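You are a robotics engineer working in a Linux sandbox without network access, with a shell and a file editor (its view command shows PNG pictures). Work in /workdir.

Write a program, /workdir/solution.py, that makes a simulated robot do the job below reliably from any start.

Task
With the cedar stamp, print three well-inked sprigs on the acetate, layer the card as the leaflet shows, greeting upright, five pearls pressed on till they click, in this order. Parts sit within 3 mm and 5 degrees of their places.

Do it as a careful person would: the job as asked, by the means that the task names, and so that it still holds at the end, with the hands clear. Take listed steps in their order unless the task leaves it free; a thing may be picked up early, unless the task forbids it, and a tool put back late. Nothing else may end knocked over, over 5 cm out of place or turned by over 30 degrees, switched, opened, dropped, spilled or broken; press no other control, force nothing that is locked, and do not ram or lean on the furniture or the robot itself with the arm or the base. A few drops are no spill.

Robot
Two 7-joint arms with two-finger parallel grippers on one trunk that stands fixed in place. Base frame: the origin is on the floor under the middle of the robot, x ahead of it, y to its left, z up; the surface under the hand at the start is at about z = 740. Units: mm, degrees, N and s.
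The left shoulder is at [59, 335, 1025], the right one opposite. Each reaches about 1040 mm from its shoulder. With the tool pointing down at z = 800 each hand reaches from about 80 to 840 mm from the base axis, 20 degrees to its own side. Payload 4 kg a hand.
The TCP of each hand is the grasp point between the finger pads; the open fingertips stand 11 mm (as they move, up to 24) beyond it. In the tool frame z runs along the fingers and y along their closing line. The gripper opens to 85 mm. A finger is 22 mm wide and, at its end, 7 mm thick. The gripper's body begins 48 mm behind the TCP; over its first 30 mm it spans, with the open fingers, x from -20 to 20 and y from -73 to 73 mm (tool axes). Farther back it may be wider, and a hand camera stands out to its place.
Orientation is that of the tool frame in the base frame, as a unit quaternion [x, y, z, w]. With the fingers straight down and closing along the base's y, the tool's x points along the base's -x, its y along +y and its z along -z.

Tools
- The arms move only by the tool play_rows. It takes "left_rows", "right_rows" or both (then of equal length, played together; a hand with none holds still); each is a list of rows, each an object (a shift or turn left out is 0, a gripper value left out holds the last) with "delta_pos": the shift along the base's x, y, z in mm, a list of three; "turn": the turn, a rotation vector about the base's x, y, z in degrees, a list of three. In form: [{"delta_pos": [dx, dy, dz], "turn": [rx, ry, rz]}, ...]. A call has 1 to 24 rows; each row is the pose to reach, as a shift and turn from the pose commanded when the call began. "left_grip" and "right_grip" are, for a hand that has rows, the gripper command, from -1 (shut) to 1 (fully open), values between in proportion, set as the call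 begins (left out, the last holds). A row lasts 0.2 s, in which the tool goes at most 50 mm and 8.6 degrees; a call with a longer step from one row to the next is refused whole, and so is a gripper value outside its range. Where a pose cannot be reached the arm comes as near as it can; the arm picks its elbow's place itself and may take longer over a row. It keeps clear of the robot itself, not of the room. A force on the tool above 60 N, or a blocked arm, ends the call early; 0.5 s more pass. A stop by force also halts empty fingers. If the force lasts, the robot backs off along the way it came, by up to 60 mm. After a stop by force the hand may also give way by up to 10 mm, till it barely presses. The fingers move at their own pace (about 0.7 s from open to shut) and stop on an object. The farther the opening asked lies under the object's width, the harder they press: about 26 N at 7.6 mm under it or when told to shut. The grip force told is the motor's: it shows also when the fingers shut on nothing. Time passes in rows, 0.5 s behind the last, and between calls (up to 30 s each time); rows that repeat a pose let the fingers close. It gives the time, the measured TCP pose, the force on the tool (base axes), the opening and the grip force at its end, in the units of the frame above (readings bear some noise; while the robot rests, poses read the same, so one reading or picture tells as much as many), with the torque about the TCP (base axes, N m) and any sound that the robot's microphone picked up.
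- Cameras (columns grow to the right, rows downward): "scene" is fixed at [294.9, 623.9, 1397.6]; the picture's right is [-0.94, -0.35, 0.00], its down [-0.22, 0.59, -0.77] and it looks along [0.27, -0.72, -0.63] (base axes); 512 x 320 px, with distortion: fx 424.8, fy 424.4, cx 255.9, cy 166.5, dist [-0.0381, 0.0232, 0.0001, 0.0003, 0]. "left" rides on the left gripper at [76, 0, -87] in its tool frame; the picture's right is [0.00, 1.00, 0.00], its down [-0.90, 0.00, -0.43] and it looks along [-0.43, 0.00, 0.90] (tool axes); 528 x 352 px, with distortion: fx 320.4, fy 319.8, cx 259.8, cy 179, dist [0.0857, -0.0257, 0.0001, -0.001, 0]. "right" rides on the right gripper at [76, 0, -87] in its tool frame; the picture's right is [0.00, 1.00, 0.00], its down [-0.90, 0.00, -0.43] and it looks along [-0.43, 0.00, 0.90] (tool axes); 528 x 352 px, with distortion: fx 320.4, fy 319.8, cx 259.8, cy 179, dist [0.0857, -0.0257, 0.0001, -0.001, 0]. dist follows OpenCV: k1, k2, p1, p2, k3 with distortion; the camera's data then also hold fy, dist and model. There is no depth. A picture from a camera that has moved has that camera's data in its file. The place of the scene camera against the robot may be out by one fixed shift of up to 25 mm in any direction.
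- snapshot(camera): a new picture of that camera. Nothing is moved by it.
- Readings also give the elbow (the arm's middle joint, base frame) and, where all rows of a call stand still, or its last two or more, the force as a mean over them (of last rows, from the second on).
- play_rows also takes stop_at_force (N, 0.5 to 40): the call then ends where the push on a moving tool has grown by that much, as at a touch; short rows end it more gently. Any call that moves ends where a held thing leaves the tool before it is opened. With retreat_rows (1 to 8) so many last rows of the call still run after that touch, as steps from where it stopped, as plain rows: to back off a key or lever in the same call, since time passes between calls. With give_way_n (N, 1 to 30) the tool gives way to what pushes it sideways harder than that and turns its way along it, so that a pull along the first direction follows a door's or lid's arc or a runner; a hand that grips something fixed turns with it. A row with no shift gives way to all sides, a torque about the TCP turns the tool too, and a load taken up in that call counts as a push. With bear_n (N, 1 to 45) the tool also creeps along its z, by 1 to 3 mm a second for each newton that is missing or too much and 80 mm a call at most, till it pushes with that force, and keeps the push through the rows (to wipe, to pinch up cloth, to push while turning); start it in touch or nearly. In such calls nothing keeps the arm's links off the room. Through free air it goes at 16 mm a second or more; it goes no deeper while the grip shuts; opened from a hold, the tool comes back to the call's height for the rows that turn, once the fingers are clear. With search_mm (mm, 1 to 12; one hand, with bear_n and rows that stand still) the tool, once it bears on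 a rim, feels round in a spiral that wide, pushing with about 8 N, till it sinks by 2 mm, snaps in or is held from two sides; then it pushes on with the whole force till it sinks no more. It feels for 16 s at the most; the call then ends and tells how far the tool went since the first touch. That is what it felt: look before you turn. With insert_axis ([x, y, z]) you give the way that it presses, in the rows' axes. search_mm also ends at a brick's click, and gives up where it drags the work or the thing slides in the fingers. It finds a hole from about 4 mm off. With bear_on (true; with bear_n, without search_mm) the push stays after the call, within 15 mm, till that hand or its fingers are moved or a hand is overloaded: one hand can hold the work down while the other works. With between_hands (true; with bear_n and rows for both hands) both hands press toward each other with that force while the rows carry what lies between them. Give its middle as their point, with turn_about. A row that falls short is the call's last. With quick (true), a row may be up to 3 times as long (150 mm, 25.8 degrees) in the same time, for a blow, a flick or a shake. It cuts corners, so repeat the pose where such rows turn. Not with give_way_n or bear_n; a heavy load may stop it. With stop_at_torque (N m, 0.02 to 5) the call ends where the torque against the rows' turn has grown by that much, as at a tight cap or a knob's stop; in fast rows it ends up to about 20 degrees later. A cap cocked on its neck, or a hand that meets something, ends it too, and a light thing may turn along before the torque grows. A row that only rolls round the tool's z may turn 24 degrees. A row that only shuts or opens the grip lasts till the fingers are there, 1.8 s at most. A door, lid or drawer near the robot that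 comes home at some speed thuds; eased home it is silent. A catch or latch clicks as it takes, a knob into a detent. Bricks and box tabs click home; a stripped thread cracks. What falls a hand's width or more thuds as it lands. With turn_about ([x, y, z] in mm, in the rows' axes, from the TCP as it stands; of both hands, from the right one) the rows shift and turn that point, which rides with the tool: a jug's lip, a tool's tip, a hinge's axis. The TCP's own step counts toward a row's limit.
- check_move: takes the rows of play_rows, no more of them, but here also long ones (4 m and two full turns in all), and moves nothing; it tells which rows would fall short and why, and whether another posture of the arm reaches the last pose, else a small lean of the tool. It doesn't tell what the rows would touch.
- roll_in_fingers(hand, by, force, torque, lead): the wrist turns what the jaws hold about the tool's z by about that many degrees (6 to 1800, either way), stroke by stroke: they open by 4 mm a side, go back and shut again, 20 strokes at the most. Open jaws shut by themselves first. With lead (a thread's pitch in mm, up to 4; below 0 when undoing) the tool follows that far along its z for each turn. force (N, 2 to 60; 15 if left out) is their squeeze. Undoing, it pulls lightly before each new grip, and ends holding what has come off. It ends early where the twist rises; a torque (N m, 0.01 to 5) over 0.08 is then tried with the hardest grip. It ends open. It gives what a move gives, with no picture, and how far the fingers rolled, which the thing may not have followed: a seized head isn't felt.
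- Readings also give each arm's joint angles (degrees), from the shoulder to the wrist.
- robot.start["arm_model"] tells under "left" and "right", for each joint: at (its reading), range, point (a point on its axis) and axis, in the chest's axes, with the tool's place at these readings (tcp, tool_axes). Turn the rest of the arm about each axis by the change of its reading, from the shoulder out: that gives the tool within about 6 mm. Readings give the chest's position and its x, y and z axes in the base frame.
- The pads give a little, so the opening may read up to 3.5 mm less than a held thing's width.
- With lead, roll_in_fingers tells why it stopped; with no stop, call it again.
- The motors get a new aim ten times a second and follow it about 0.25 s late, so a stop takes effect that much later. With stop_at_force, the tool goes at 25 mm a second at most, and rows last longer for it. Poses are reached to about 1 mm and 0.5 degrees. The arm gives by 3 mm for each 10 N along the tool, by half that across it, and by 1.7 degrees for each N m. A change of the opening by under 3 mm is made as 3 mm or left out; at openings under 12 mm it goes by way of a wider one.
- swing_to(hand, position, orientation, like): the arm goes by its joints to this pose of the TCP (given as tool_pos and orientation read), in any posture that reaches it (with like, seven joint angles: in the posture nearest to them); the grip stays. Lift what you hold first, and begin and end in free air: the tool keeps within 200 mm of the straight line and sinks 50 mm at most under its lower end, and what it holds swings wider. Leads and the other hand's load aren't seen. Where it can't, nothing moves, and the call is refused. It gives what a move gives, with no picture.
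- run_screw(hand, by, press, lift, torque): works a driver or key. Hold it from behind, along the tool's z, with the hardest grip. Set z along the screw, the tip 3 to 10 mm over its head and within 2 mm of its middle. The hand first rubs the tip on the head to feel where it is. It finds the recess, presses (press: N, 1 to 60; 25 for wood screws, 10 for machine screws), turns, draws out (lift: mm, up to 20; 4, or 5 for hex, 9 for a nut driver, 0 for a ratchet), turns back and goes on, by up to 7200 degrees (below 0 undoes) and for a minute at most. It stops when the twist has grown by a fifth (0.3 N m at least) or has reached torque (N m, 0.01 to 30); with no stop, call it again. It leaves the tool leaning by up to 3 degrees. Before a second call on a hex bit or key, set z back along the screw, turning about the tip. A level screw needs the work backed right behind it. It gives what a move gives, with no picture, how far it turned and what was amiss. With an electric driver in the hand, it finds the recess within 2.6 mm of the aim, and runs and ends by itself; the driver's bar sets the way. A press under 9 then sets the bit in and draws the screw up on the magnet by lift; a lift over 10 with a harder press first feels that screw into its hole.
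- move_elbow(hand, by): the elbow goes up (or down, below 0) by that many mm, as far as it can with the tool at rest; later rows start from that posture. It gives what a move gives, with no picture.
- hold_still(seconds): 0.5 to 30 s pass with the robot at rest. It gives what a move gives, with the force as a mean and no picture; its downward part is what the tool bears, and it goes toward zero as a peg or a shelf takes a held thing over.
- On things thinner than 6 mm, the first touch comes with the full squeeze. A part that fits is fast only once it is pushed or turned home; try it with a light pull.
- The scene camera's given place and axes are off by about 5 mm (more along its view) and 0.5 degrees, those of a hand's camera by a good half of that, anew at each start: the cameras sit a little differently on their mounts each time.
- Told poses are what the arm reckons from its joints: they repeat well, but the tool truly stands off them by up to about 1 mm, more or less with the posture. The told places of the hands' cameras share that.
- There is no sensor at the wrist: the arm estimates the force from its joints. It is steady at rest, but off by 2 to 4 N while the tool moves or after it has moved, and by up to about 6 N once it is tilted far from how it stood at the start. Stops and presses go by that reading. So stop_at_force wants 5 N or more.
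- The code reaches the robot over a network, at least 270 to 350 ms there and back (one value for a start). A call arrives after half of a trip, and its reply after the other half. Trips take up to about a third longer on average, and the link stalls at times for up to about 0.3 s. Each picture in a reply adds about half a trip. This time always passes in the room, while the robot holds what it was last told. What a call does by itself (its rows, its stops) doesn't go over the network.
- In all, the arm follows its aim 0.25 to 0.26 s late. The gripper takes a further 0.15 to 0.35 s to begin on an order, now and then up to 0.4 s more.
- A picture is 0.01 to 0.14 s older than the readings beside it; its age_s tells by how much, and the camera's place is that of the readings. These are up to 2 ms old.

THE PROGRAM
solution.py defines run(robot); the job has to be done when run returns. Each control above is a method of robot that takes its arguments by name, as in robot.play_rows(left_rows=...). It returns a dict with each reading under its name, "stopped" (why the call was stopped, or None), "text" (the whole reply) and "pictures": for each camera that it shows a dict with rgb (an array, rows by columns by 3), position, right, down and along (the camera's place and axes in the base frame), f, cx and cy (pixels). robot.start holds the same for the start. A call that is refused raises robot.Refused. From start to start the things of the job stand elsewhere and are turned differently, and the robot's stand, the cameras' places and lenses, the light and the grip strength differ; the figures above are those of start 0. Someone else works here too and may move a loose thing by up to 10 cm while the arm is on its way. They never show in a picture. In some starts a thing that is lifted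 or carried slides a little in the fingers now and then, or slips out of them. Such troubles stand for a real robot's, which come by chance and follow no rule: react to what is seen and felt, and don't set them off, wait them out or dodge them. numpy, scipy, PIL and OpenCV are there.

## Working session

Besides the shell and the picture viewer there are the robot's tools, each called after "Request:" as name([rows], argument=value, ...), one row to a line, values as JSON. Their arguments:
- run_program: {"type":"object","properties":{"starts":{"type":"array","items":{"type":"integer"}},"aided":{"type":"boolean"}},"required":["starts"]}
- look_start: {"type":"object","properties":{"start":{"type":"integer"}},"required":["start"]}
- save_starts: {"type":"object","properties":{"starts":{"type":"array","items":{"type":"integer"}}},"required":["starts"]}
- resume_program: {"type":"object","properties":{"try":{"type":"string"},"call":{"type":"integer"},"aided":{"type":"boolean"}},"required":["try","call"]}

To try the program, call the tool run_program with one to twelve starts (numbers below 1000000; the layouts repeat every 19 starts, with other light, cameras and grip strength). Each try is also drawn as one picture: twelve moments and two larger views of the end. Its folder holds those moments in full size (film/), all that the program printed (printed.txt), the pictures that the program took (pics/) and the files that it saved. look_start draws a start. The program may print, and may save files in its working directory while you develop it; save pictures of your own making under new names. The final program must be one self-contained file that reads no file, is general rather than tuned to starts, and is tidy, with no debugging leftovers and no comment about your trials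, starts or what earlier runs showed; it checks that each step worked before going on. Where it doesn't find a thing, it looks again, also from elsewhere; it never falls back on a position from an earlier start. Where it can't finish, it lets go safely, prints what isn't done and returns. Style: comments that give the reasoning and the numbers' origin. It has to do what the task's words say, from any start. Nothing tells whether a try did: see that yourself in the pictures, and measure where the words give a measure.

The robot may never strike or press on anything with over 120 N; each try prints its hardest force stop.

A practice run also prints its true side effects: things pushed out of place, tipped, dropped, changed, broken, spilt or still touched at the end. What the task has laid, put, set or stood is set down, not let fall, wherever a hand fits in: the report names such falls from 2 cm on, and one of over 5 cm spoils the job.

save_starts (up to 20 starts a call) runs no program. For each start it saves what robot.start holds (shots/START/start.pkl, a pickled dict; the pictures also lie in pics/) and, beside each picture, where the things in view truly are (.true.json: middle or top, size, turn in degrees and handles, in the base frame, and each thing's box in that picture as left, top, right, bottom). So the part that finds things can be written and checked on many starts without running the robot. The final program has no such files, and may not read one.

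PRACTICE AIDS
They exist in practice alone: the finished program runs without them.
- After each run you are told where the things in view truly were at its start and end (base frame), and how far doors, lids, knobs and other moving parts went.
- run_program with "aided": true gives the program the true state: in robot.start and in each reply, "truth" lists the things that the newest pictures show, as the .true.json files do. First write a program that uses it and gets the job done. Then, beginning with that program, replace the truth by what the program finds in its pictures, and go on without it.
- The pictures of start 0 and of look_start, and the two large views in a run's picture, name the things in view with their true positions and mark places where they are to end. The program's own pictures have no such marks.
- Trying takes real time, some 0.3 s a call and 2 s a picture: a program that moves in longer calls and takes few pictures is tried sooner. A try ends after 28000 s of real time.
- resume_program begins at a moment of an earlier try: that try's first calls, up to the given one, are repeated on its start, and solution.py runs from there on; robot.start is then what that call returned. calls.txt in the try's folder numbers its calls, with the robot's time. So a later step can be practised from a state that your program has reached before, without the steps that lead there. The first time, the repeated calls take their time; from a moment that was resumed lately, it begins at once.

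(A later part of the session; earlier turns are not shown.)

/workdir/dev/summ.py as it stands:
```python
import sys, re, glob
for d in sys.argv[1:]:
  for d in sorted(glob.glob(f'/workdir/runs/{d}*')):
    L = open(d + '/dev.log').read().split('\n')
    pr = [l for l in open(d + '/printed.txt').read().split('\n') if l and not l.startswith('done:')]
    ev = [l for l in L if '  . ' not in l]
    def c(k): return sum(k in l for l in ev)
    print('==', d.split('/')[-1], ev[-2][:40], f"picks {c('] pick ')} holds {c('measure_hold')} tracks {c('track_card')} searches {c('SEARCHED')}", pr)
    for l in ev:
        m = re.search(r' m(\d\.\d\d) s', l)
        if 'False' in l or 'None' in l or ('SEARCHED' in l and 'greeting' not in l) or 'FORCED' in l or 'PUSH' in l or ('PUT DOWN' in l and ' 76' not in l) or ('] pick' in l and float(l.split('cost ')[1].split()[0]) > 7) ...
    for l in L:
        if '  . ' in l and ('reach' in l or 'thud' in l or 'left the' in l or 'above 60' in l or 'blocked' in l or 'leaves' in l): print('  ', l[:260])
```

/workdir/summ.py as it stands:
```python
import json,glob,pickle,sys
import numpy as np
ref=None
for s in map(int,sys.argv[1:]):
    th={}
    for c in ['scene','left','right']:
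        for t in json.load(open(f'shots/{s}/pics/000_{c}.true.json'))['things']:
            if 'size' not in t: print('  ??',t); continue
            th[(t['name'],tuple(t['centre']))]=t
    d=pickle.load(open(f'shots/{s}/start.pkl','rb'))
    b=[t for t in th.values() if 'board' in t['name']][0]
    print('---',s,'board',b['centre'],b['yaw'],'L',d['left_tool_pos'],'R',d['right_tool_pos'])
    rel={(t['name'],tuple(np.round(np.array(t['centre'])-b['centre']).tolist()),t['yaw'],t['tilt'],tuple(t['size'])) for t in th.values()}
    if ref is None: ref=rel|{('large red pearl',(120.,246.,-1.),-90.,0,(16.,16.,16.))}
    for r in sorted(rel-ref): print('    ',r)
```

Request:
run_program(starts=[30,31,32,33,34,35,36,37,38,39,40,41], aided=true)

```text
start 30: the program ran to its end; ended at 840 s after 440 calls; force stops 0; side effects: none; picture: runs/037_start30/film.png
truly, at the start (base frame, mm): cedar stamp middle [670.0, 265.0, 758.0], turned -90.0 degrees; framed acetate window middle [540.0, 210.0, 750.0], turned -90.0 degrees; red ribbon band middle [660.0, -190.0, 757.0], turned -90.0 degrees; green spacer band middle [738.0, -190.0, 757.0], turned -90.0 degrees; gold card frame middle [540.0, -190.0, 757.0], turned -90.0 degrees; cream greeting band middle [495.0, 10.0, 757.0], turned -90.0 degrees; white holly band middle [742.0, 10.0, 761.0], turned -90.0 degrees; large red pearl middle [740.0, 140.0, 754.0], turned -90.0 degrees; large red pearl middle [675.0, 140.0, 754.0], turned -90.0 degrees; large red pearl middle [740.0, 198.0, 754.0], turned -90.0 degrees; large red pearl middle [675.0, 198.0, 754.0], turned -90.0 degrees; large red pearl middle [740.0, 256.0, 754.0], turned -90.0 degrees; green ink pad middle [565.0, 390.0, 748.0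], turned -90.0 degrees; music paper card back middle [620.0, 10.0, 764.0], turned -90.0 degrees; card project board middle [620.0, 10.0, 755.0], turned -90.0 degrees
truly, at the end (base frame, mm): cedar stamp middle [671.0, 264.0, 758.0], turned -90.0 degrees; framed acetate window middle [621.0, 9.0, 760.0], turned -90.0 degrees; red ribbon band middle [575.0, 9.0, 753.0], turned -90.0 degrees; green spacer band middle [674.0, 9.0, 753.0], turned -90.0 degrees; gold card frame middle [621.0, 9.0, 767.0], turned -90.0 degrees; cream greeting band middle [566.0, 9.0, 771.0], turned -90.0 degrees; white holly band middle [677.0, 10.0, 775.0], turned -90.0 degrees; large red pearl middle [565.0, 65.0, 782.0], turned -118.0 degrees; large red pearl middle [677.0, -47.0, 782.0], turned 16.0 degrees; large red pearl middle [565.0, -47.0, 782.0], turned 67.0 degrees; large red pearl middle [677.0, 10.0, 781.0], turned -1.0 degrees; large red pearl middle [677.0, 65.0, 782.0], turned 120.0 degrees; music paper card back middle [621.0, 9.0, 764.0], turned -90.0 degrees; card project board middle [620.0, 10.0, 755.0], turned -90.0 degrees; green ink pad middle [562.0, 391.0, 748.0], turned -91.0 degrees; card leaflet middle [914.0, 71.0, 873.0], turned -89.0 degrees
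done: the sprigs
done: the green band
done: the red band
done: the acetate window
done: the gold frame
done: the holly band
done: the greeting band
done: the pearls

start 31: the program ran to its end; ended at 843 s after 426 calls; force stops 0; side effects: none; picture: runs/037_start31/film.png
truly, at the start (base frame, mm): cedar stamp middle [670.0, 265.0, 758.0], turned -90.0 degrees; framed acetate window middle [540.0, 210.0, 750.0], turned -90.0 degrees; red ribbon band middle [660.0, -190.0, 757.0], turned -90.0 degrees; green spacer band middle [738.0, -190.0, 757.0], turned -90.0 degrees; gold card frame middle [540.0, -190.0, 757.0], turned -90.0 degrees; cream greeting band middle [495.0, 10.0, 757.0], turned -90.0 degrees; white holly band middle [690.0, -90.0, 752.0], turned -1.0 degrees; large red pearl middle [740.0, 140.0, 754.0], turned -90.0 degrees; large red pearl middle [675.0, 140.0, 754.0], turned -90.0 degrees; large red pearl middle [740.0, 198.0, 754.0], turned -90.0 degrees; large red pearl middle [806.0, 350.0, 748.0], turned 162.0 degrees; large red pearl middle [740.0, 256.0, 754.0], turned -90.0 degrees; green ink pad middle [565.0, 390.0, 748.0], turned -90.0 degrees; music paper card back middle [620.0, 10.0, 764.0], turned -90.0 degrees; card project board middle [620.0, 10.0, 755.0], turned -90.0 degrees; red napkin middle [564.0, -445.0, 757.0], its own corners [[629.0, -348.0, 745.0], [587.0, -414.0, 740.0], [487.0, -540.0, 741.0], [609.0, -433.0, 778.0]], 28% lying open
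truly, at the end (base frame, mm): cedar stamp middle [671.0, 264.0, 758.0], turned -90.0 degrees; framed acetate window middle [621.0, 9.0, 760.0], turned -90.0 degrees; red ribbon band middle [575.0, 8.0, 753.0], turned -90.0 degrees; green spacer band middle [674.0, 8.0, 753.0], turned -90.0 degrees; gold card frame middle [621.0, 9.0, 767.0], turned -90.0 degrees; cream greeting band middle [566.0, 9.0, 771.0], turned -90.0 degrees; white holly band middle [678.0, 8.0, 775.0], turned -90.0 degrees; large red pearl middle [565.0, -47.0, 782.0], turned -30.0 degrees; large red pearl middle [677.0, -47.0, 782.0], turned -16.0 degrees; large red pearl middle [678.0, 8.0, 781.0], turned -120.0 degrees; large red pearl middle [565.0, 65.0, 782.0], turned 102.0 degrees; large red pearl middle [677.0, 65.0, 782.0], turned 29.0 degrees; music paper card back middle [621.0, 9.0, 764.0], turned -90.0 degrees; card project board middle [620.0, 10.0, 755.0], turned -90.0 degrees; green ink pad middle [563.0, 391.0, 748.0], turned -91.0 degrees; card leaflet middle [921.0, -49.0, 873.0], turned -93.0 degrees
done: the sprigs
done: the green band
done: the red band
done: the acetate window
done: the gold frame
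done: the holly band
done: the greeting band
done: the pearls

start 32: the program ran to its end; ended at 192 s after 92 calls; force stops 0; side effects: none; picture: runs/037_start32/film.png
truly, at the start (base frame, mm): cedar stamp middle [670.0, 215.0, 758.0], turned -90.0 degrees; framed acetate window middle [540.0, 160.0, 750.0], turned -90.0 degrees; red ribbon band middle [660.0, -240.0, 757.0], turned -90.0 degrees; green spacer band middle [738.0, -240.0, 757.0], turned -90.0 degrees; gold card frame middle [540.0, -240.0, 757.0], turned -90.0 degrees; cream greeting band middle [495.0, -40.0, 757.0], turned -90.0 degrees; white holly band middle [742.0, -40.0, 761.0], turned -90.0 degrees; large red pearl middle [740.0, 90.0, 754.0], turned -90.0 degrees; large red pearl middle [675.0, 90.0, 754.0], turned -90.0 degrees; large red pearl middle [740.0, 148.0, 754.0], turned -90.0 degrees; large red pearl middle [675.0, 148.0, 754.0], turned -90.0 degrees; large red pearl middle [703.0, 302.0, 748.0], turned 35.0 degrees; green ink pad middle [565.0, 340.0, 748.0], turned -90.0 degrees; music paper card back middle [620.0, -40.0, 764.0], turned -90.0 degrees; card project board middle [620.0, -40.0, 755.0], turned -90.0 degrees
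truly, at the end (base frame, mm): cedar stamp middle [758.0, 227.0, 758.0], turned -86.0 degrees; framed acetate window middle [540.0, 160.0, 750.0], turned -90.0 degrees; red ribbon band middle [660.0, -240.0, 757.0], turned -90.0 degrees; green spacer band middle [738.0, -240.0, 757.0], turned -90.0 degrees; gold card frame middle [540.0, -240.0, 757.0], turned -90.0 degrees; cream greeting band middle [495.0, -40.0, 757.0], turned -90.0 degrees; white holly band middle [742.0, -40.0, 761.0], turned -90.0 degrees; large red pearl middle [740.0, 90.0, 754.0], turned -90.0 degrees; large red pearl middle [675.0, 90.0, 754.0], turned -90.0 degrees; large red pearl middle [740.0, 148.0, 754.0], turned -90.0 degrees; large red pearl middle [675.0, 148.0, 754.0], turned -90.0 degrees; large red pearl middle [703.0, 302.0, 748.0], turned 35.0 degrees; red napkin middle [564.0, -495.0, 757.0], its own corners [[629.0, -398.0, 745.0], [587.0, -464.0, 740.0], [487.0, -590.0, 741.0], [609.0, -483.0, 778.0]], 28% lying open; green ink pad middle [565.0, 340.0, 748.0], turned -90.0 degrees; folded cream t-shirt middle [773.0, -493.0, 771.0], turned -89.0 degrees; folded cream t-shirt middle [766.0, -488.0, 750.0], turned -91.0 degrees
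the stamp could not be gripped; not done: the sprigs, the green band, the red band, the acetate window, the gold frame, the holly band, the greeting band, the pearls

start 33: the program ran to its end; ended at 832 s after 432 calls; force stops 0; side effects: none; picture: runs/037_start33/film.png
truly, at the start (base frame, mm): cedar stamp middle [670.0, 315.0, 758.0], turned -90.0 degrees; framed acetate window middle [540.0, 260.0, 750.0], turned -90.0 degrees; red ribbon band middle [660.0, -140.0, 757.0], turned -90.0 degrees; green spacer band middle [738.0, -140.0, 757.0], turned -90.0 degrees; gold card frame middle [540.0, -140.0, 757.0], turned -90.0 degrees; cream greeting band middle [495.0, 60.0, 757.0], turned -90.0 degrees; white holly band middle [742.0, 60.0, 761.0], turned -90.0 degrees; large red pearl middle [740.0, 190.0, 754.0], turned -90.0 degrees; large red pearl middle [675.0, 190.0, 754.0], turned -90.0 degrees; large red pearl middle [740.0, 248.0, 754.0], turned -90.0 degrees; large red pearl middle [675.0, 248.0, 754.0], turned -90.0 degrees; large red pearl middle [740.0, 306.0, 754.0], turned -90.0 degrees; green ink pad middle [565.0, 440.0, 748.0], turned -90.0 degrees; music paper card back middle [620.0, 60.0, 764.0], turned -90.0 degrees; card project board middle [620.0, 60.0, 755.0], turned -90.0 degrees; red napkin middle [564.0, -395.0, 757.0], its own corners [[630.0, -297.0, 745.0], [587.0, -364.0, 740.0], [488.0, -490.0, 741.0], [609.0, -383.0, 778.0]], 28% lying open
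truly, at the end (base frame, mm): cedar stamp middle [670.0, 315.0, 758.0], turned -90.0 degrees; framed acetate window middle [621.0, 59.0, 760.0], turned -90.0 degrees; red ribbon band middle [575.0, 59.0, 753.0], turned -90.0 degrees; green spacer band middle [673.0, 59.0, 753.0], turned -90.0 degrees; gold card frame middle [621.0, 58.0, 767.0], turned -90.0 degrees; cream greeting band middle [566.0, 58.0, 771.0], turned -90.0 degrees; white holly band middle [677.0, 59.0, 775.0], turned -90.0 degrees; large red pearl middle [565.0, 115.0, 782.0], turned 16.0 degrees; large red pearl middle [677.0, 3.0, 782.0], turned 150.0 degrees; large red pearl middle [565.0, 3.0, 782.0], turned -106.0 degrees; large red pearl middle [677.0, 59.0, 781.0], turned 60.0 degrees; large red pearl middle [677.0, 115.0, 782.0], turned 106.0 degrees; music paper card back middle [621.0, 59.0, 764.0], turned -90.0 degrees; card project board middle [620.0, 60.0, 755.0], turned -90.0 degrees; green ink pad middle [562.0, 438.0, 748.0], turned -90.0 degrees; card leaflet middle [918.0, 75.0, 873.0], turned -91.0 degrees
done: the sprigs
done: the green band
done: the red band
done: the acetate window
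done: the gold frame
done: the holly band
done: the greeting band
done: the pearls

start 34: the program ran to its end; ended at 1246 s after 636 calls; force stops 0; side effects: none; picture: runs/037_start34/film.png
truly, at the start (base frame, mm): cedar stamp middle [670.0, 215.0, 758.0], turned -90.0 degrees; framed acetate window middle [540.0, 160.0, 750.0], turned -90.0 degrees; red ribbon band middle [660.0, -240.0, 757.0], turned -90.0 degrees; green spacer band middle [738.0, -240.0, 757.0], turned -90.0 degrees; gold card frame middle [540.0, -240.0, 757.0], turned -90.0 degrees; cream greeting band middle [495.0, -40.0, 757.0], turned -90.0 degrees; white holly band middle [730.0, -2.0, 761.0], turned -98.0 degrees; large red pearl middle [740.0, 90.0, 754.0], turned -90.0 degrees; large red pearl middle [675.0, 90.0, 754.0], turned -90.0 degrees; large red pearl middle [740.0, 148.0, 754.0], turned -90.0 degrees; large red pearl middle [675.0, 148.0, 754.0], turned -90.0 degrees; large red pearl middle [740.0, 206.0, 754.0], turned -90.0 degrees; music paper card back middle [620.0, -40.0, 764.0], turned -90.0 degrees; card project board middle [620.0, -40.0, 755.0], turned -90.0 degrees; green ink pad middle [565.0, 340.0, 748.0], turned -90.0 degrees
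truly, at the end (base frame, mm): cedar stamp middle [670.0, 218.0, 758.0], turned -90.0 degrees; framed acetate window middle [622.0, -40.0, 760.0], turned -90.0 degrees; red ribbon band middle [576.0, -40.0, 753.0], turned -90.0 degrees; green spacer band middle [675.0, -40.0, 753.0], turned -90.0 degrees; gold card frame middle [622.0, -40.0, 767.0], turned -90.0 degrees; cream greeting band middle [566.0, -40.0, 771.0], turned -90.0 degrees; white holly band middle [678.0, -39.0, 775.0], turned -90.0 degrees; large red pearl middle [566.0, 16.0, 782.0], turned -135.0 degrees; large red pearl middle [678.0, -96.0, 782.0], turned 20.0 degrees; large red pearl middle [566.0, -96.0, 782.0], turned -29.0 degrees; large red pearl middle [678.0, -39.0, 781.0], turned 46.0 degrees; large red pearl middle [678.0, 16.0, 782.0], turned -90.0 degrees; music paper card back middle [622.0, -40.0, 764.0], turned -90.0 degrees; card project board middle [621.0, -40.0, 755.0], turned -90.0 degrees; green ink pad middle [563.0, 338.0, 748.0], turned -91.0 degrees; card leaflet middle [918.0, -17.0, 873.0], turned -89.0 degrees
done: the sprigs
done: the green band
done: the red band
done: the acetate window
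done: the gold frame
done: the holly band
done: the greeting band
the pearl slipped out of the fingers
done: the pearls

start 35: the program ran to its end; ended at 856 s after 449 calls; force stops 0; side effects: none; picture: runs/037_start35/film.png
truly, at the start (base frame, mm): cedar stamp middle [670.0, 215.0, 758.0], turned -90.0 degrees; framed acetate window middle [540.0, 160.0, 750.0], turned -90.0 degrees; red ribbon band middle [660.0, -240.0, 757.0], turned -90.0 degrees; green spacer band middle [738.0, -240.0, 757.0], turned -90.0 degrees; gold card frame middle [540.0, -240.0, 757.0], turned -90.0 degrees; cream greeting band middle [495.0, -40.0, 757.0], turned -90.0 degrees; white holly band middle [742.0, -40.0, 761.0], turned -90.0 degrees; large red pearl middle [740.0, 90.0, 754.0], turned -90.0 degrees; large red pearl middle [675.0, 90.0, 754.0], turned -90.0 degrees; large red pearl middle [740.0, 148.0, 754.0], turned -90.0 degrees; large red pearl middle [675.0, 148.0, 754.0], turned -90.0 degrees; large red pearl middle [740.0, 206.0, 754.0], turned -90.0 degrees; green ink pad middle [565.0, 340.0, 748.0], turned -90.0 degrees; music paper card back middle [620.0, -40.0, 764.0], turned -90.0 degrees; card project board middle [620.0, -40.0, 755.0], turned -90.0 degrees
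truly, at the end (base frame, mm): framed acetate window middle [622.0, -41.0, 760.0], turned -90.0 degrees; red ribbon band middle [575.0, -41.0, 753.0], turned -90.0 degrees; green spacer band middle [674.0, -41.0, 753.0], turned -90.0 degrees; gold card frame middle [621.0, -41.0, 767.0], turned -90.0 degrees; cream greeting band middle [566.0, -41.0, 771.0], turned -90.0 degrees; white holly band middle [678.0, -41.0, 775.0], turned -90.0 degrees; large red pearl middle [565.0, 15.0, 782.0], turned -135.0 degrees; large red pearl middle [677.0, -97.0, 782.0], turned -14.0 degrees; large red pearl middle [565.0, -97.0, 782.0], turned -29.0 degrees; large red pearl middle [678.0, -41.0, 781.0], turned 61.0 degrees; large red pearl middle [677.0, 15.0, 782.0], turned -74.0 degrees; music paper card back middle [621.0, -41.0, 764.0], turned -90.0 degrees; card project board middle [620.0, -40.0, 755.0], turned -90.0 degrees; green ink pad middle [560.0, 343.0, 748.0], turned -91.0 degrees; card leaflet middle [920.0, -54.0, 873.0], turned -90.0 degrees
done: the sprigs
done: the green band
done: the red band
done: the acetate window
done: the gold frame
done: the holly band
done: the greeting band
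done: the pearls

start 36: the program ran to its end; ended at 984 s after 536 calls; force stops 0; side effects: none; picture: runs/037_start36/film.png
truly, at the start (base frame, mm): cedar stamp middle [670.0, 165.0, 758.0], turned -90.0 degrees; framed acetate window middle [540.0, 110.0, 750.0], turned -90.0 degrees; red ribbon band middle [660.0, -290.0, 757.0], turned -90.0 degrees; green spacer band middle [738.0, -290.0, 757.0], turned -90.0 degrees; gold card frame middle [540.0, -290.0, 757.0], turned -90.0 degrees; cream greeting band middle [495.0, -90.0, 757.0], turned -90.0 degrees; white holly band middle [742.0, -90.0, 761.0], turned -90.0 degrees; large red pearl middle [740.0, 40.0, 754.0], turned -90.0 degrees; large red pearl middle [675.0, 40.0, 754.0], turned -90.0 degrees; large red pearl middle [740.0, 98.0, 754.0], turned -90.0 degrees; large red pearl middle [675.0, 98.0, 754.0], turned -90.0 degrees; large red pearl middle [699.0, 289.0, 748.0], turned -104.0 degrees; green ink pad middle [565.0, 290.0, 748.0], turned -90.0 degrees; music paper card back middle [620.0, -90.0, 764.0], turned -90.0 degrees; card project board middle [620.0, -90.0, 755.0], turned -90.0 degrees
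truly, at the end (base frame, mm): cedar stamp middle [671.0, 167.0, 758.0], turned -90.0 degrees; framed acetate window middle [622.0, -90.0, 760.0], turned -90.0 degrees; red ribbon band middle [575.0, -89.0, 753.0], turned -90.0 degrees; green spacer band middle [673.0, -91.0, 753.0], turned -90.0 degrees; gold card frame middle [620.0, -90.0, 767.0], turned -91.0 degrees; cream greeting band middle [565.0, -89.0, 771.0], turned -91.0 degrees; white holly band middle [677.0, -90.0, 775.0], turned -91.0 degrees; large red pearl middle [565.0, -34.0, 782.0], turned -106.0 degrees; large red pearl middle [676.0, -146.0, 782.0], turned -1.0 degrees; large red pearl middle [564.0, -146.0, 782.0], turned -45.0 degrees; large red pearl middle [677.0, -90.0, 781.0], turned 0.0 degrees; large red pearl middle [677.0, -34.0, 782.0], turned 152.0 degrees; music paper card back middle [621.0, -90.0, 764.0], turned -90.0 degrees; card project board middle [620.0, -90.0, 755.0], turned -90.0 degrees; green ink pad middle [565.0, 292.0, 748.0], turned -90.0 degrees; card leaflet middle [931.0, -142.0, 873.0], turned -90.0 degrees
the stamp slipped out of the fingers
done: the sprigs
the green band slipped out of the fingers
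the green band slipped out of the fingers
done: the green band
done: the red band
done: the acetate window
done: the gold frame
done: the holly band
done: the greeting band
done: the pearls

start 37: the program ran to its end; ended at 839 s after 440 calls; force stops 0; side effects: none; picture: runs/037_start37/film.png
truly, at the start (base frame, mm): cedar stamp middle [670.0, 315.0, 758.0], turned -90.0 degrees; framed acetate window middle [540.0, 260.0, 750.0], turned -90.0 degrees; red ribbon band middle [660.0, -140.0, 757.0], turned -90.0 degrees; green spacer band middle [738.0, -140.0, 757.0], turned -90.0 degrees; gold card frame middle [540.0, -140.0, 757.0], turned -90.0 degrees; cream greeting band middle [495.0, 60.0, 757.0], turned -90.0 degrees; white holly band middle [742.0, 60.0, 761.0], turned -90.0 degrees; large red pearl middle [740.0, 190.0, 754.0], turned -90.0 degrees; large red pearl middle [675.0, 190.0, 754.0], turned -90.0 degrees; large red pearl middle [740.0, 248.0, 754.0], turned -90.0 degrees; large red pearl middle [675.0, 248.0, 754.0], turned -90.0 degrees; large red pearl middle [740.0, 306.0, 754.0], turned -90.0 degrees; green ink pad middle [565.0, 440.0, 748.0], turned -90.0 degrees; music paper card back middle [620.0, 60.0, 764.0], turned -90.0 degrees; card project board middle [620.0, 60.0, 755.0], turned -90.0 degrees; red napkin middle [564.0, -395.0, 757.0], its own corners [[630.0, -297.0, 745.0], [587.0, -364.0, 740.0], [488.0, -490.0, 741.0], [609.0, -383.0, 778.0]], 28% lying open
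truly, at the end (base frame, mm): cedar stamp middle [670.0, 314.0, 758.0], turned -90.0 degrees; framed acetate window middle [621.0, 59.0, 760.0], turned -90.0 degrees; red ribbon band middle [575.0, 59.0, 753.0], turned -90.0 degrees; green spacer band middle [674.0, 59.0, 753.0], turned -90.0 degrees; gold card frame middle [620.0, 60.0, 767.0], turned -90.0 degrees; cream greeting band middle [565.0, 59.0, 771.0], turned -90.0 degrees; white holly band middle [677.0, 60.0, 775.0], turned -90.0 degrees; large red pearl middle [565.0, 115.0, 782.0], turned 16.0 degrees; large red pearl middle [677.0, 3.0, 782.0], turned -75.0 degrees; large red pearl middle [565.0, 3.0, 782.0], turned -150.0 degrees; large red pearl middle [677.0, 60.0, 781.0], turned 135.0 degrees; large red pearl middle [677.0, 115.0, 782.0], turned 106.0 degrees; music paper card back middle [621.0, 59.0, 764.0], turned -90.0 degrees; card project board middle [620.0, 60.0, 755.0], turned -90.0 degrees; green ink pad middle [560.0, 440.0, 748.0], turned -92.0 degrees; card leaflet middle [929.0, 59.0, 873.0], turned -91.0 degrees
done: the sprigs
done: the green band
done: the red band
done: the acetate window
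done: the gold frame
done: the holly band
done: the greeting band
done: the pearls

start 38: the program ran to its end; ended at 951 s after 495 calls; force stops 0; side effects: none; picture: runs/037_start38/film.png
truly, at the start (base frame, mm): cedar stamp middle [670.0, 165.0, 758.0], turned -90.0 degrees; framed acetate window middle [540.0, 110.0, 750.0], turned -90.0 degrees; red ribbon band middle [660.0, -290.0, 757.0], turned -90.0 degrees; green spacer band middle [738.0, -290.0, 757.0], turned -90.0 degrees; gold card frame middle [540.0, -290.0, 757.0], turned -90.0 degrees; cream greeting band middle [495.0, -90.0, 757.0], turned -90.0 degrees; white holly band middle [742.0, -90.0, 761.0], turned -90.0 degrees; large red pearl middle [740.0, 40.0, 754.0], turned -90.0 degrees; large red pearl middle [675.0, 40.0, 754.0], turned -90.0 degrees; large red pearl middle [740.0, 98.0, 754.0], turned -90.0 degrees; large red pearl middle [675.0, 98.0, 754.0], turned -90.0 degrees; large red pearl middle [720.0, 295.0, 748.0], turned 62.0 degrees; green ink pad middle [565.0, 290.0, 748.0], turned -90.0 degrees; music paper card back middle [620.0, -90.0, 764.0], turned -90.0 degrees; card project board middle [620.0, -90.0, 755.0], turned -90.0 degrees
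truly, at the end (base frame, mm): cedar stamp middle [671.0, 165.0, 758.0], turned -90.0 degrees; framed acetate window middle [622.0, -90.0, 760.0], turned -90.0 degrees; red ribbon band middle [574.0, -90.0, 753.0], turned -90.0 degrees; green spacer band middle [674.0, -91.0, 753.0], turned -90.0 degrees; gold card frame middle [621.0, -89.0, 767.0], turned -90.0 degrees; cream greeting band middle [566.0, -90.0, 771.0], turned -90.0 degrees; white holly band middle [678.0, -90.0, 775.0], turned -90.0 degrees; large red pearl middle [565.0, -34.0, 782.0], turned -110.0 degrees; large red pearl middle [677.0, -146.0, 782.0], turned 17.0 degrees; large red pearl middle [565.0, -146.0, 782.0], turned -50.0 degrees; large red pearl middle [678.0, -90.0, 781.0], turned 1.0 degrees; large red pearl middle [677.0, -34.0, 782.0], turned 137.0 degrees; music paper card back middle [621.0, -90.0, 764.0], turned -90.0 degrees; card project board middle [621.0, -90.0, 755.0], turned -90.0 degrees; green ink pad middle [566.0, 289.0, 748.0], turned -90.0 degrees; card leaflet middle [931.0, -132.0, 873.0], turned -90.0 degrees
done: the sprigs
done: the green band
done: the red band
done: the acetate window
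done: the gold frame
done: the holly band
done: the greeting band
the pearl slipped out of the fingers
solution.py:1660: UserWarning: Gimbal lock detected. Setting third angle to zero since it is not possible to uniquely determine all angles.
  r = g(s, *a, **k); m = after(s, r, *a, **k)
done: the pearls

start 39: the program ran to its end; ended at 874 s after 475 calls; force stops 0; side effects: none; picture: runs/037_start39/film.png
truly, at the start (base frame, mm): cedar stamp middle [670.0, 165.0, 758.0], turned -90.0 degrees; framed acetate window middle [540.0, 110.0, 750.0], turned -90.0 degrees; red ribbon band middle [660.0, -290.0, 757.0], turned -90.0 degrees; green spacer band middle [738.0, -290.0, 757.0], turned -90.0 degrees; gold card frame middle [540.0, -290.0, 757.0], turned -90.0 degrees; cream greeting band middle [495.0, -90.0, 757.0], turned -90.0 degrees; white holly band middle [742.0, -90.0, 761.0], turned -90.0 degrees; large red pearl middle [740.0, 40.0, 754.0], turned -90.0 degrees; large red pearl middle [675.0, 40.0, 754.0], turned -90.0 degrees; large red pearl middle [740.0, 98.0, 754.0], turned -90.0 degrees; large red pearl middle [675.0, 98.0, 754.0], turned -90.0 degrees; large red pearl middle [699.0, 294.0, 748.0], turned -145.0 degrees; green ink pad middle [565.0, 290.0, 748.0], turned -90.0 degrees; music paper card back middle [620.0, -90.0, 764.0], turned -90.0 degrees; card project board middle [620.0, -90.0, 755.0], turned -90.0 degrees; red napkin middle [564.0, -545.0, 757.0], its own corners [[630.0, -447.0, 745.0], [587.0, -514.0, 740.0], [488.0, -640.0, 741.0], [609.0, -533.0, 778.0]], 28% lying open
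truly, at the end (base frame, mm): cedar stamp middle [670.0, 167.0, 758.0], turned -90.0 degrees; framed acetate window middle [621.0, -91.0, 760.0], turned -90.0 degrees; red ribbon band middle [574.0, -92.0, 753.0], turned -90.0 degrees; green spacer band middle [673.0, -91.0, 753.0], turned -90.0 degrees; gold card frame middle [620.0, -91.0, 767.0], turned -90.0 degrees; cream greeting band middle [565.0, -91.0, 771.0], turned -90.0 degrees; white holly band middle [677.0, -91.0, 775.0], turned -90.0 degrees; large red pearl middle [565.0, -35.0, 782.0], turned -107.0 degrees; large red pearl middle [677.0, -146.0, 782.0], turned 16.0 degrees; large red pearl middle [565.0, -147.0, 782.0], turned -75.0 degrees; large red pearl middle [677.0, -91.0, 781.0], turned 1.0 degrees; large red pearl middle [677.0, -34.0, 782.0], turned 156.0 degrees; music paper card back middle [621.0, -91.0, 764.0], turned -90.0 degrees; card project board middle [620.0, -90.0, 755.0], turned -90.0 degrees; card leaflet middle [914.0, -98.0, 873.0], turned -92.0 degrees; green ink pad middle [564.0, 291.0, 748.0], turned -91.0 degrees
done: the sprigs
done: the green band
done: the red band
done: the acetate window
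done: the gold frame
done: the holly band
done: the greeting band
done: the pearls

start 40: the program ran to its end; ended at 928 s after 480 calls; force stops 0; side effects: none; picture: runs/037_start40/film.png
truly, at the start (base frame, mm): cedar stamp middle [670.0, 315.0, 758.0], turned -90.0 degrees; framed acetate window middle [540.0, 260.0, 750.0], turned -90.0 degrees; red ribbon band middle [660.0, -140.0, 757.0], turned -90.0 degrees; green spacer band middle [738.0, -140.0, 757.0], turned -90.0 degrees; gold card frame middle [540.0, -140.0, 757.0], turned -90.0 degrees; cream greeting band middle [495.0, 60.0, 757.0], turned -90.0 degrees; white holly band middle [717.0, 84.0, 757.0], turned -86.0 degrees; large red pearl middle [740.0, 190.0, 754.0], turned -90.0 degrees; large red pearl middle [675.0, 190.0, 754.0], turned -90.0 degrees; large red pearl middle [740.0, 248.0, 754.0], turned -90.0 degrees; large red pearl middle [675.0, 248.0, 754.0], turned -90.0 degrees; large red pearl middle [740.0, 306.0, 754.0], turned -90.0 degrees; music paper card back middle [620.0, 60.0, 764.0], turned -90.0 degrees; green ink pad middle [565.0, 440.0, 748.0], turned -90.0 degrees; card project board middle [620.0, 60.0, 755.0], turned -90.0 degrees
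truly, at the end (base frame, mm): cedar stamp middle [670.0, 314.0, 758.0], turned -90.0 degrees; framed acetate window middle [621.0, 59.0, 760.0], turned -90.0 degrees; red ribbon band middle [575.0, 60.0, 753.0], turned -90.0 degrees; green spacer band middle [674.0, 59.0, 753.0], turned -90.0 degrees; gold card frame middle [622.0, 59.0, 767.0], turned -90.0 degrees; cream greeting band middle [565.0, 59.0, 771.0], turned -90.0 degrees; white holly band middle [677.0, 59.0, 775.0], turned -90.0 degrees; large red pearl middle [565.0, 115.0, 782.0], turned 114.0 degrees; large red pearl middle [677.0, 3.0, 782.0], turned -90.0 degrees; large red pearl middle [677.0, 115.0, 782.0], turned -65.0 degrees; large red pearl middle [677.0, 59.0, 781.0], turned -146.0 degrees; large red pearl middle [565.0, 3.0, 782.0], turned -69.0 degrees; music paper card back middle [621.0, 59.0, 764.0], turned -90.0 degrees; card project board middle [620.0, 60.0, 755.0], turned -90.0 degrees; green ink pad middle [562.0, 442.0, 748.0], turned -90.0 degrees; card leaflet middle [914.0, 92.0, 873.0], turned -89.0 degrees
done: the sprigs
done: the green band
done: the red band
done: the acetate window
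done: the gold frame
done: the holly band
done: the greeting band
solution.py:1660: UserWarning: Gimbal lock detected. Setting third angle to zero since it is not possible to uniquely determine all angles.
  r = g(s, *a, **k); m = after(s, r, *a, **k)
done: the pearls

start 41: the program ran to its end; ended at 821 s after 448 calls; force stops 0; side effects: none; picture: runs/037_start41/film.png
truly, at the start (base frame, mm): cedar stamp middle [670.0, 315.0, 758.0], turned -90.0 degrees; framed acetate window middle [540.0, 260.0, 750.0], turned -90.0 degrees; red ribbon band middle [660.0, -140.0, 757.0], turned -90.0 degrees; green spacer band middle [738.0, -140.0, 757.0], turned -90.0 degrees; gold card frame middle [540.0, -140.0, 757.0], turned -90.0 degrees; cream greeting band middle [495.0, 60.0, 757.0], turned -90.0 degrees; white holly band middle [742.0, 60.0, 761.0], turned -90.0 degrees; large red pearl middle [740.0, 190.0, 754.0], turned -90.0 degrees; large red pearl middle [675.0, 190.0, 754.0], turned -90.0 degrees; large red pearl middle [740.0, 248.0, 754.0], turned -90.0 degrees; large red pearl middle [675.0, 248.0, 754.0], turned -90.0 degrees; large red pearl middle [740.0, 306.0, 754.0], turned -90.0 degrees; green ink pad middle [565.0, 440.0, 748.0], turned -90.0 degrees; music paper card back middle [620.0, 60.0, 764.0], turned -90.0 degrees; card project board middle [620.0, 60.0, 755.0], turned -90.0 degrees; red napkin middle [564.0, -395.0, 757.0], its own corners [[630.0, -297.0, 745.0], [587.0, -364.0, 740.0], [488.0, -490.0, 741.0], [609.0, -383.0, 778.0]], 28% lying open
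truly, at the end (base frame, mm): cedar stamp middle [670.0, 314.0, 758.0], turned -90.0 degrees; framed acetate window middle [622.0, 60.0, 760.0], turned -90.0 degrees; red ribbon band middle [574.0, 61.0, 753.0], turned -90.0 degrees; green spacer band middle [674.0, 60.0, 753.0], turned -90.0 degrees; gold card frame middle [621.0, 61.0, 767.0], turned -90.0 degrees; cream greeting band middle [566.0, 60.0, 771.0], turned -90.0 degrees; white holly band middle [678.0, 60.0, 775.0], turned -90.0 degrees; large red pearl middle [565.0, 116.0, 782.0], turned 15.0 degrees; large red pearl middle [677.0, 4.0, 782.0], turned -76.0 degrees; large red pearl middle [565.0, 4.0, 782.0], turned -151.0 degrees; large red pearl middle [678.0, 60.0, 781.0], turned -148.0 degrees; large red pearl middle [677.0, 116.0, 782.0], turned 61.0 degrees; music paper card back middle [621.0, 60.0, 764.0], turned -90.0 degrees; card project board middle [620.0, 60.0, 755.0], turned -90.0 degrees; green ink pad middle [560.0, 441.0, 748.0], turned -91.0 degrees; card leaflet middle [915.0, 90.0, 873.0], turned -90.0 degrees
done: the sprigs
done: the green band
done: the red band
done: the acetate window
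done: the gold frame
done: the holly band
done: the greeting band
done: the pearls
```

```bash
cd /workdir; python dev/summ.py 037; grep -v '  \. ' runs/037_start32/dev.log | tail -40 | cut -c1-220
```

```text
== 037_start30 [440 t840] END cpu 28.043870928 picks 12 holds 31 tracks 19 searches 1 []
== 037_start31 [426 t842] END cpu 29.291892443 picks 12 holds 29 tracks 17 searches 2 []
   [53 t133] search SEARCHED pearl
== 037_start32 [92 t192] END cpu 8.64855924 picks 0 holds 0 tracks 0 searches 1 ['the stamp could not be gripped; not done: the sprigs, the green band, the red band, the acetate window, the gold frame, the holly band, the greeting band, the pearls']
   [48 t115] close_on => False
   [55 t127] close_on => False
   [62 t139] close_on => False
   [69 t152] close_on => False
   [75 t163] close_on => False
   [82 t174] close_on => False
   [90 t187] close_on => False
== 037_start33 [432 t831] END cpu 28.354513092 picks 12 holds 31 tracks 19 searches 0 []
== 037_start34 [636 t1246] END cpu 76.450056834 picks 18 holds 36 tracks 19 searches 6 ['the pearl slipped out of the fingers']
   [164 t296] press_sprig => False
   [443 t787] search SEARCHED pearl
   [486 t922] search SEARCHED pearl
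   [498 t948] measure_hold pearl True [  2.41   0.17 -10.87 164.81  -3.78   0.71] m0.74 s0.40 n733 at [678.49 -39.7  809.36 150.06] TRUE [674.0, -39.0, 803.0] y269.0 t153 z[791.0, 814.0]
   [505 t971] press_pearl => False
   [517 t997] search SEARCHED pearl
   [541 t1044] search SEARCHED pearl
   [559 t1079] search SEARCHED pearl
   [439 t782]   . l 22  [676.7, 100.4, 820.8] F [0.1, 0.0, -0.7] w 0.0 19.9 J7 8.5 ['stopped in row 8 (left hand): the held thing left the tool; the commanded pose is now the measured one']
== 037_start35 [449 t855] END cpu 29.760592055 picks 12 holds 31 tracks 19 searches 2 []
   [388 t725] look_closer pearl False [740.58 205.23 761.68   0.     0.    -0.  ] m0.81 s1.00 TRUE [741.0, 206.0, 754.0] y0.0 t0 z[746.0, 762.0]
   [391 t730] search SEARCHED pearl
== 037_start36 [536 t983] END cpu 35.77389309 picks 16 holds 33 tracks 18 searches 4 ['the stamp slipped out of the fingers', 'the green band slipped out of the fingers', 'the green band slipped out of the fingers']
   [150 t282] press_sprig => False
   [157 t294] search SEARCHED stamp
   [245 t458] search SEARCHED green band
   [264 t489] search SEARCHED green band
   [473 t856] look_closer pearl False [699.39 289.13 755.97   0.    -0.    -0.  ] m0.23 s1.00 TRUE [632.0, 353.0, 748.0] y-13.0 t0 z[740.0, 756.0]
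   [477 t862] search SEARCHED pearl
   [152 t285]   . l 22  [575.2, 96.5, 813.9] F [-0.1, -1.3, 1.0] w 0.0 35.1 J7 -79.8 ['stopped in row 4 (left hand): the held thing left the tool; the commanded pose is now the measured one']
   [240 t452]   . r 6  [697.0, -164.3, 813.5] F [1.3, 1.5, 0.6] w 26.5 0.0 J7 71.7 ['stopped in row 4 (right hand): the held thing left the tool; the commanded pose is now the measured one']
   [259 t482]   . r 1 {'stop_at_force': 6} [673.5, -89.3, 810.0] F [1.9, 0.4, 1.0] w 24.6 0.1 J7 66.4 ['stopped in row 1 (right hand): the held thing left the tool; the commanded pose is now the measured one']
== 037_start37 [440 t838] END cpu 25.540116098 picks 12 holds 29 tracks 17 searches 0 []
== 037_start38 [495 t951] END cpu 35.65337256 picks 15 holds 29 tracks 17 searches 4 ['the pearl slipped out of the fingers', 'solution.py:1660: UserWarning: Gimbal lock detected. Setting third angle to zero since it is not possible to uniquely determine all angles.', '  r = g(s, *a, **k); m = after(s, r, *a, **k)']
   [230 t427] look_closer acetate window False [541.61 110.81 754.95   0.02  -0.03  -0.03] m0.60 s0.77 TRUE [523.0, 85.0, 750.0] y1.0 t0 z[746.0, 755.0]
   [233 t432] search SEARCHED acetate window
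   [431 t806] search SEARCHED pearl
   [452 t859] search SEARCHED pearl
   [469 t895] search SEARCHED pearl
   [427 t801]   . l 2  [738.8, 42.2, 820.4] F [-0.3, 0.0, -1.2] w 0.0 21.6 J7 11.3 ['stopped in row 2 (left hand): the held thing left the tool; the commanded pose is now the measured one']
== 037_start39 [475 t873] END cpu 28.87290291 picks 13 holds 32 tracks 17 searches 1 []
   [126 t246] ink => False
== 037_start40 [480 t927] END cpu 37.575663077 picks 15 holds 29 tracks 17 searches 3 ['solution.py:1660: UserWarning: Gimbal lock detected. Setting third angle to zero since it is not possible to uniquely determine all angles.', '  r = g(s, *a, **k); m = after(s, r, *a, **k)']
   [258 t478] measure_hold gold frame True [ -0.01 -57.43 -19.89 -89.91  -0.07   0.66] m0.77 s0.47 n110 at [618.03  58.84 791.49  -0.26] TRUE [619.0, 59.0, 790.0] y0.0 t0 z[788.0, 793.0]
   [268 t491] measure_hold gold frame True [  0.15 -57.42 -20.35 -89.92   0.41   1.33] m0.72 s0.47 n111 at [619.44  58.37 773.06  -0.65] TRUE [620.0, 58.0, 775.0] y-1.0 t1 z[771.0, 778.0]
   [373 t689] press_pearl => False
   [382 t711] search SEARCHED pearl
   [397 t745] put_down PUT DOWN [528.6  259.31 753.7   -0.23 -90.     0.  ]
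   [400 t749] search SEARCHED pearl
   [419 t798] search SEARCHED pearl
== 037_start41 [448 t821] END cpu 30.886739133 picks 13 holds 31 tracks 19 searches 1 []
   [270 t487] look_closer gold frame False [621.24  60.61 768.39  -0.54  -0.01   0.02] m0.57 s0.83 TRUE [621.0, 60.0, 772.0] y-1.0 t4 z[765.0, 779.0]
   [270 t487] is_seated gold frame False [-0.  0.  0.  0.  0. -0.] m0.57 s0.83 TRUE [621.0, 60.0, 772.0] y-1.0 t4 z[765.0, 779.0]
   [273 t490] search SEARCHED gold frame
[40 t95] spot pearl True [739.68  90.24 762.09  -0.    -0.    -0.  ] m1.00 s1.00 TRUE [740.0, 90.0, 754.0] y0.0 t0 z[746.0, 762.0]
[40 t95] get_bearings [] unknown
[43 t104] look 14 left
[43 t104] spot stamp True [758.92 227.77 769.61 -85.8   -0.07   0.01] m1.00 s1.00 TRUE [758.0, 227.0, 758.0] y4.0 t0 z[746.0, 770.0]
[45 t108] look 15 left
[45 t108] spot stamp True [758.05 228.08 769.41 -84.97  -0.11   0.01] m0.88 s0.88 TRUE [758.0, 227.0, 758.0] y4.0 t0 z[746.0, 770.0]
[47 t111] look 16 left
[47 t111] look_closer stamp True [758.03 228.41 769.15 -85.25   0.     0.  ] m1.00 s1.00 TRUE [758.0, 227.0, 758.0] y4.0 t0 z[746.0, 770.0]
[48 t115] close_on => False
[51 t118] look 17 left
[51 t118] spot stamp True [758.09 228.15 768.94 -85.31  -0.04  -0.01] m1.00 s1.00 TRUE [758.0, 227.0, 758.0] y4.0 t0 z[746.0, 770.0]
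[53 t122] look 18 left
[53 t122] look_closer stamp True [757.98 228.37 768.68 -85.26   0.     0.  ] m1.00 s1.00 TRUE [758.0, 227.0, 758.0] y4.0 t0 z[746.0, 770.0]
[55 t127] close_on => False
[58 t130] look 19 left
[58 t130] spot stamp True [758.1  228.22 768.45 -85.35  -0.05  -0.01] m1.00 s1.00 TRUE [758.0, 227.0, 758.0] y4.0 t0 z[746.0, 770.0]
[60 t134] look 20 left
[60 t134] look_closer stamp True [757.94 228.68 768.3  -85.12   0.     0.  ] m1.00 s1.00 TRUE [758.0, 227.0, 758.0] y4.0 t0 z[746.0, 770.0]
[62 t139] close_on => False
[65 t143] look 21 left
[65 t143] spot stamp True [758.01 228.44 768.16 -85.2   -0.03  -0.  ] m1.00 s1.00 TRUE [758.0, 227.0, 758.0] y4.0 t0 z[746.0, 770.0]
[67 t147] look 22 left
[67 t147] look_closer stamp True [757.91 228.88 768.07 -85.13   0.     0.  ] m1.00 s1.00 TRUE [758.0, 227.0, 758.0] y4.0 t0 z[746.0, 770.0]
[69 t152] close_on => False
[72 t155] look 23 left
[72 t155] spot stamp True [758.11 228.68 767.92 -85.05  -0.03  -0.  ] m1.00 s1.00 TRUE [758.0, 227.0, 758.0] y4.0 t0 z[746.0, 770.0]
[74 t159] look 24 left
[74 t159] look_closer stamp True [758.1  228.83 767.82 -85.2    0.     0.  ] m1.00 s1.00 TRUE [758.0, 227.0, 758.0] y4.0 t0 z[746.0, 770.0]
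[75 t163] close_on => False
[78 t166] look 25 left
[78 t166] spot stamp True [758.21 228.57 767.71 -85.14  -0.03  -0.  ] m1.00 s1.00 TRUE [758.0, 227.0, 758.0] y4.0 t0 z[746.0, 770.0]
[80 t170] look 26 left
[80 t170] look_closer stamp True [758.1  229.23 767.66 -85.27   0.     0.  ] m1.00 s1.00 TRUE [758.0, 227.0, 758.0] y4.0 t0 z[746.0, 770.0]
[82 t174] close_on => False
[85 t177] look 27 left
[85 t177] spot stamp True [758.   228.64 767.58 -85.22  -0.03  -0.  ] m1.00 s1.00 TRUE [758.0, 227.0, 758.0] y4.0 t0 z[746.0, 770.0]
[87 t181] look 28 left
[87 t181] look_closer stamp True [757.93 229.27 767.56 -85.07   0.     0.  ] m1.00 s1.00 TRUE [758.0, 227.0, 758.0] y4.0 t0 z[746.0, 770.0]
[90 t187] close_on => False
[92 t192] END cpu 8.64855924
```

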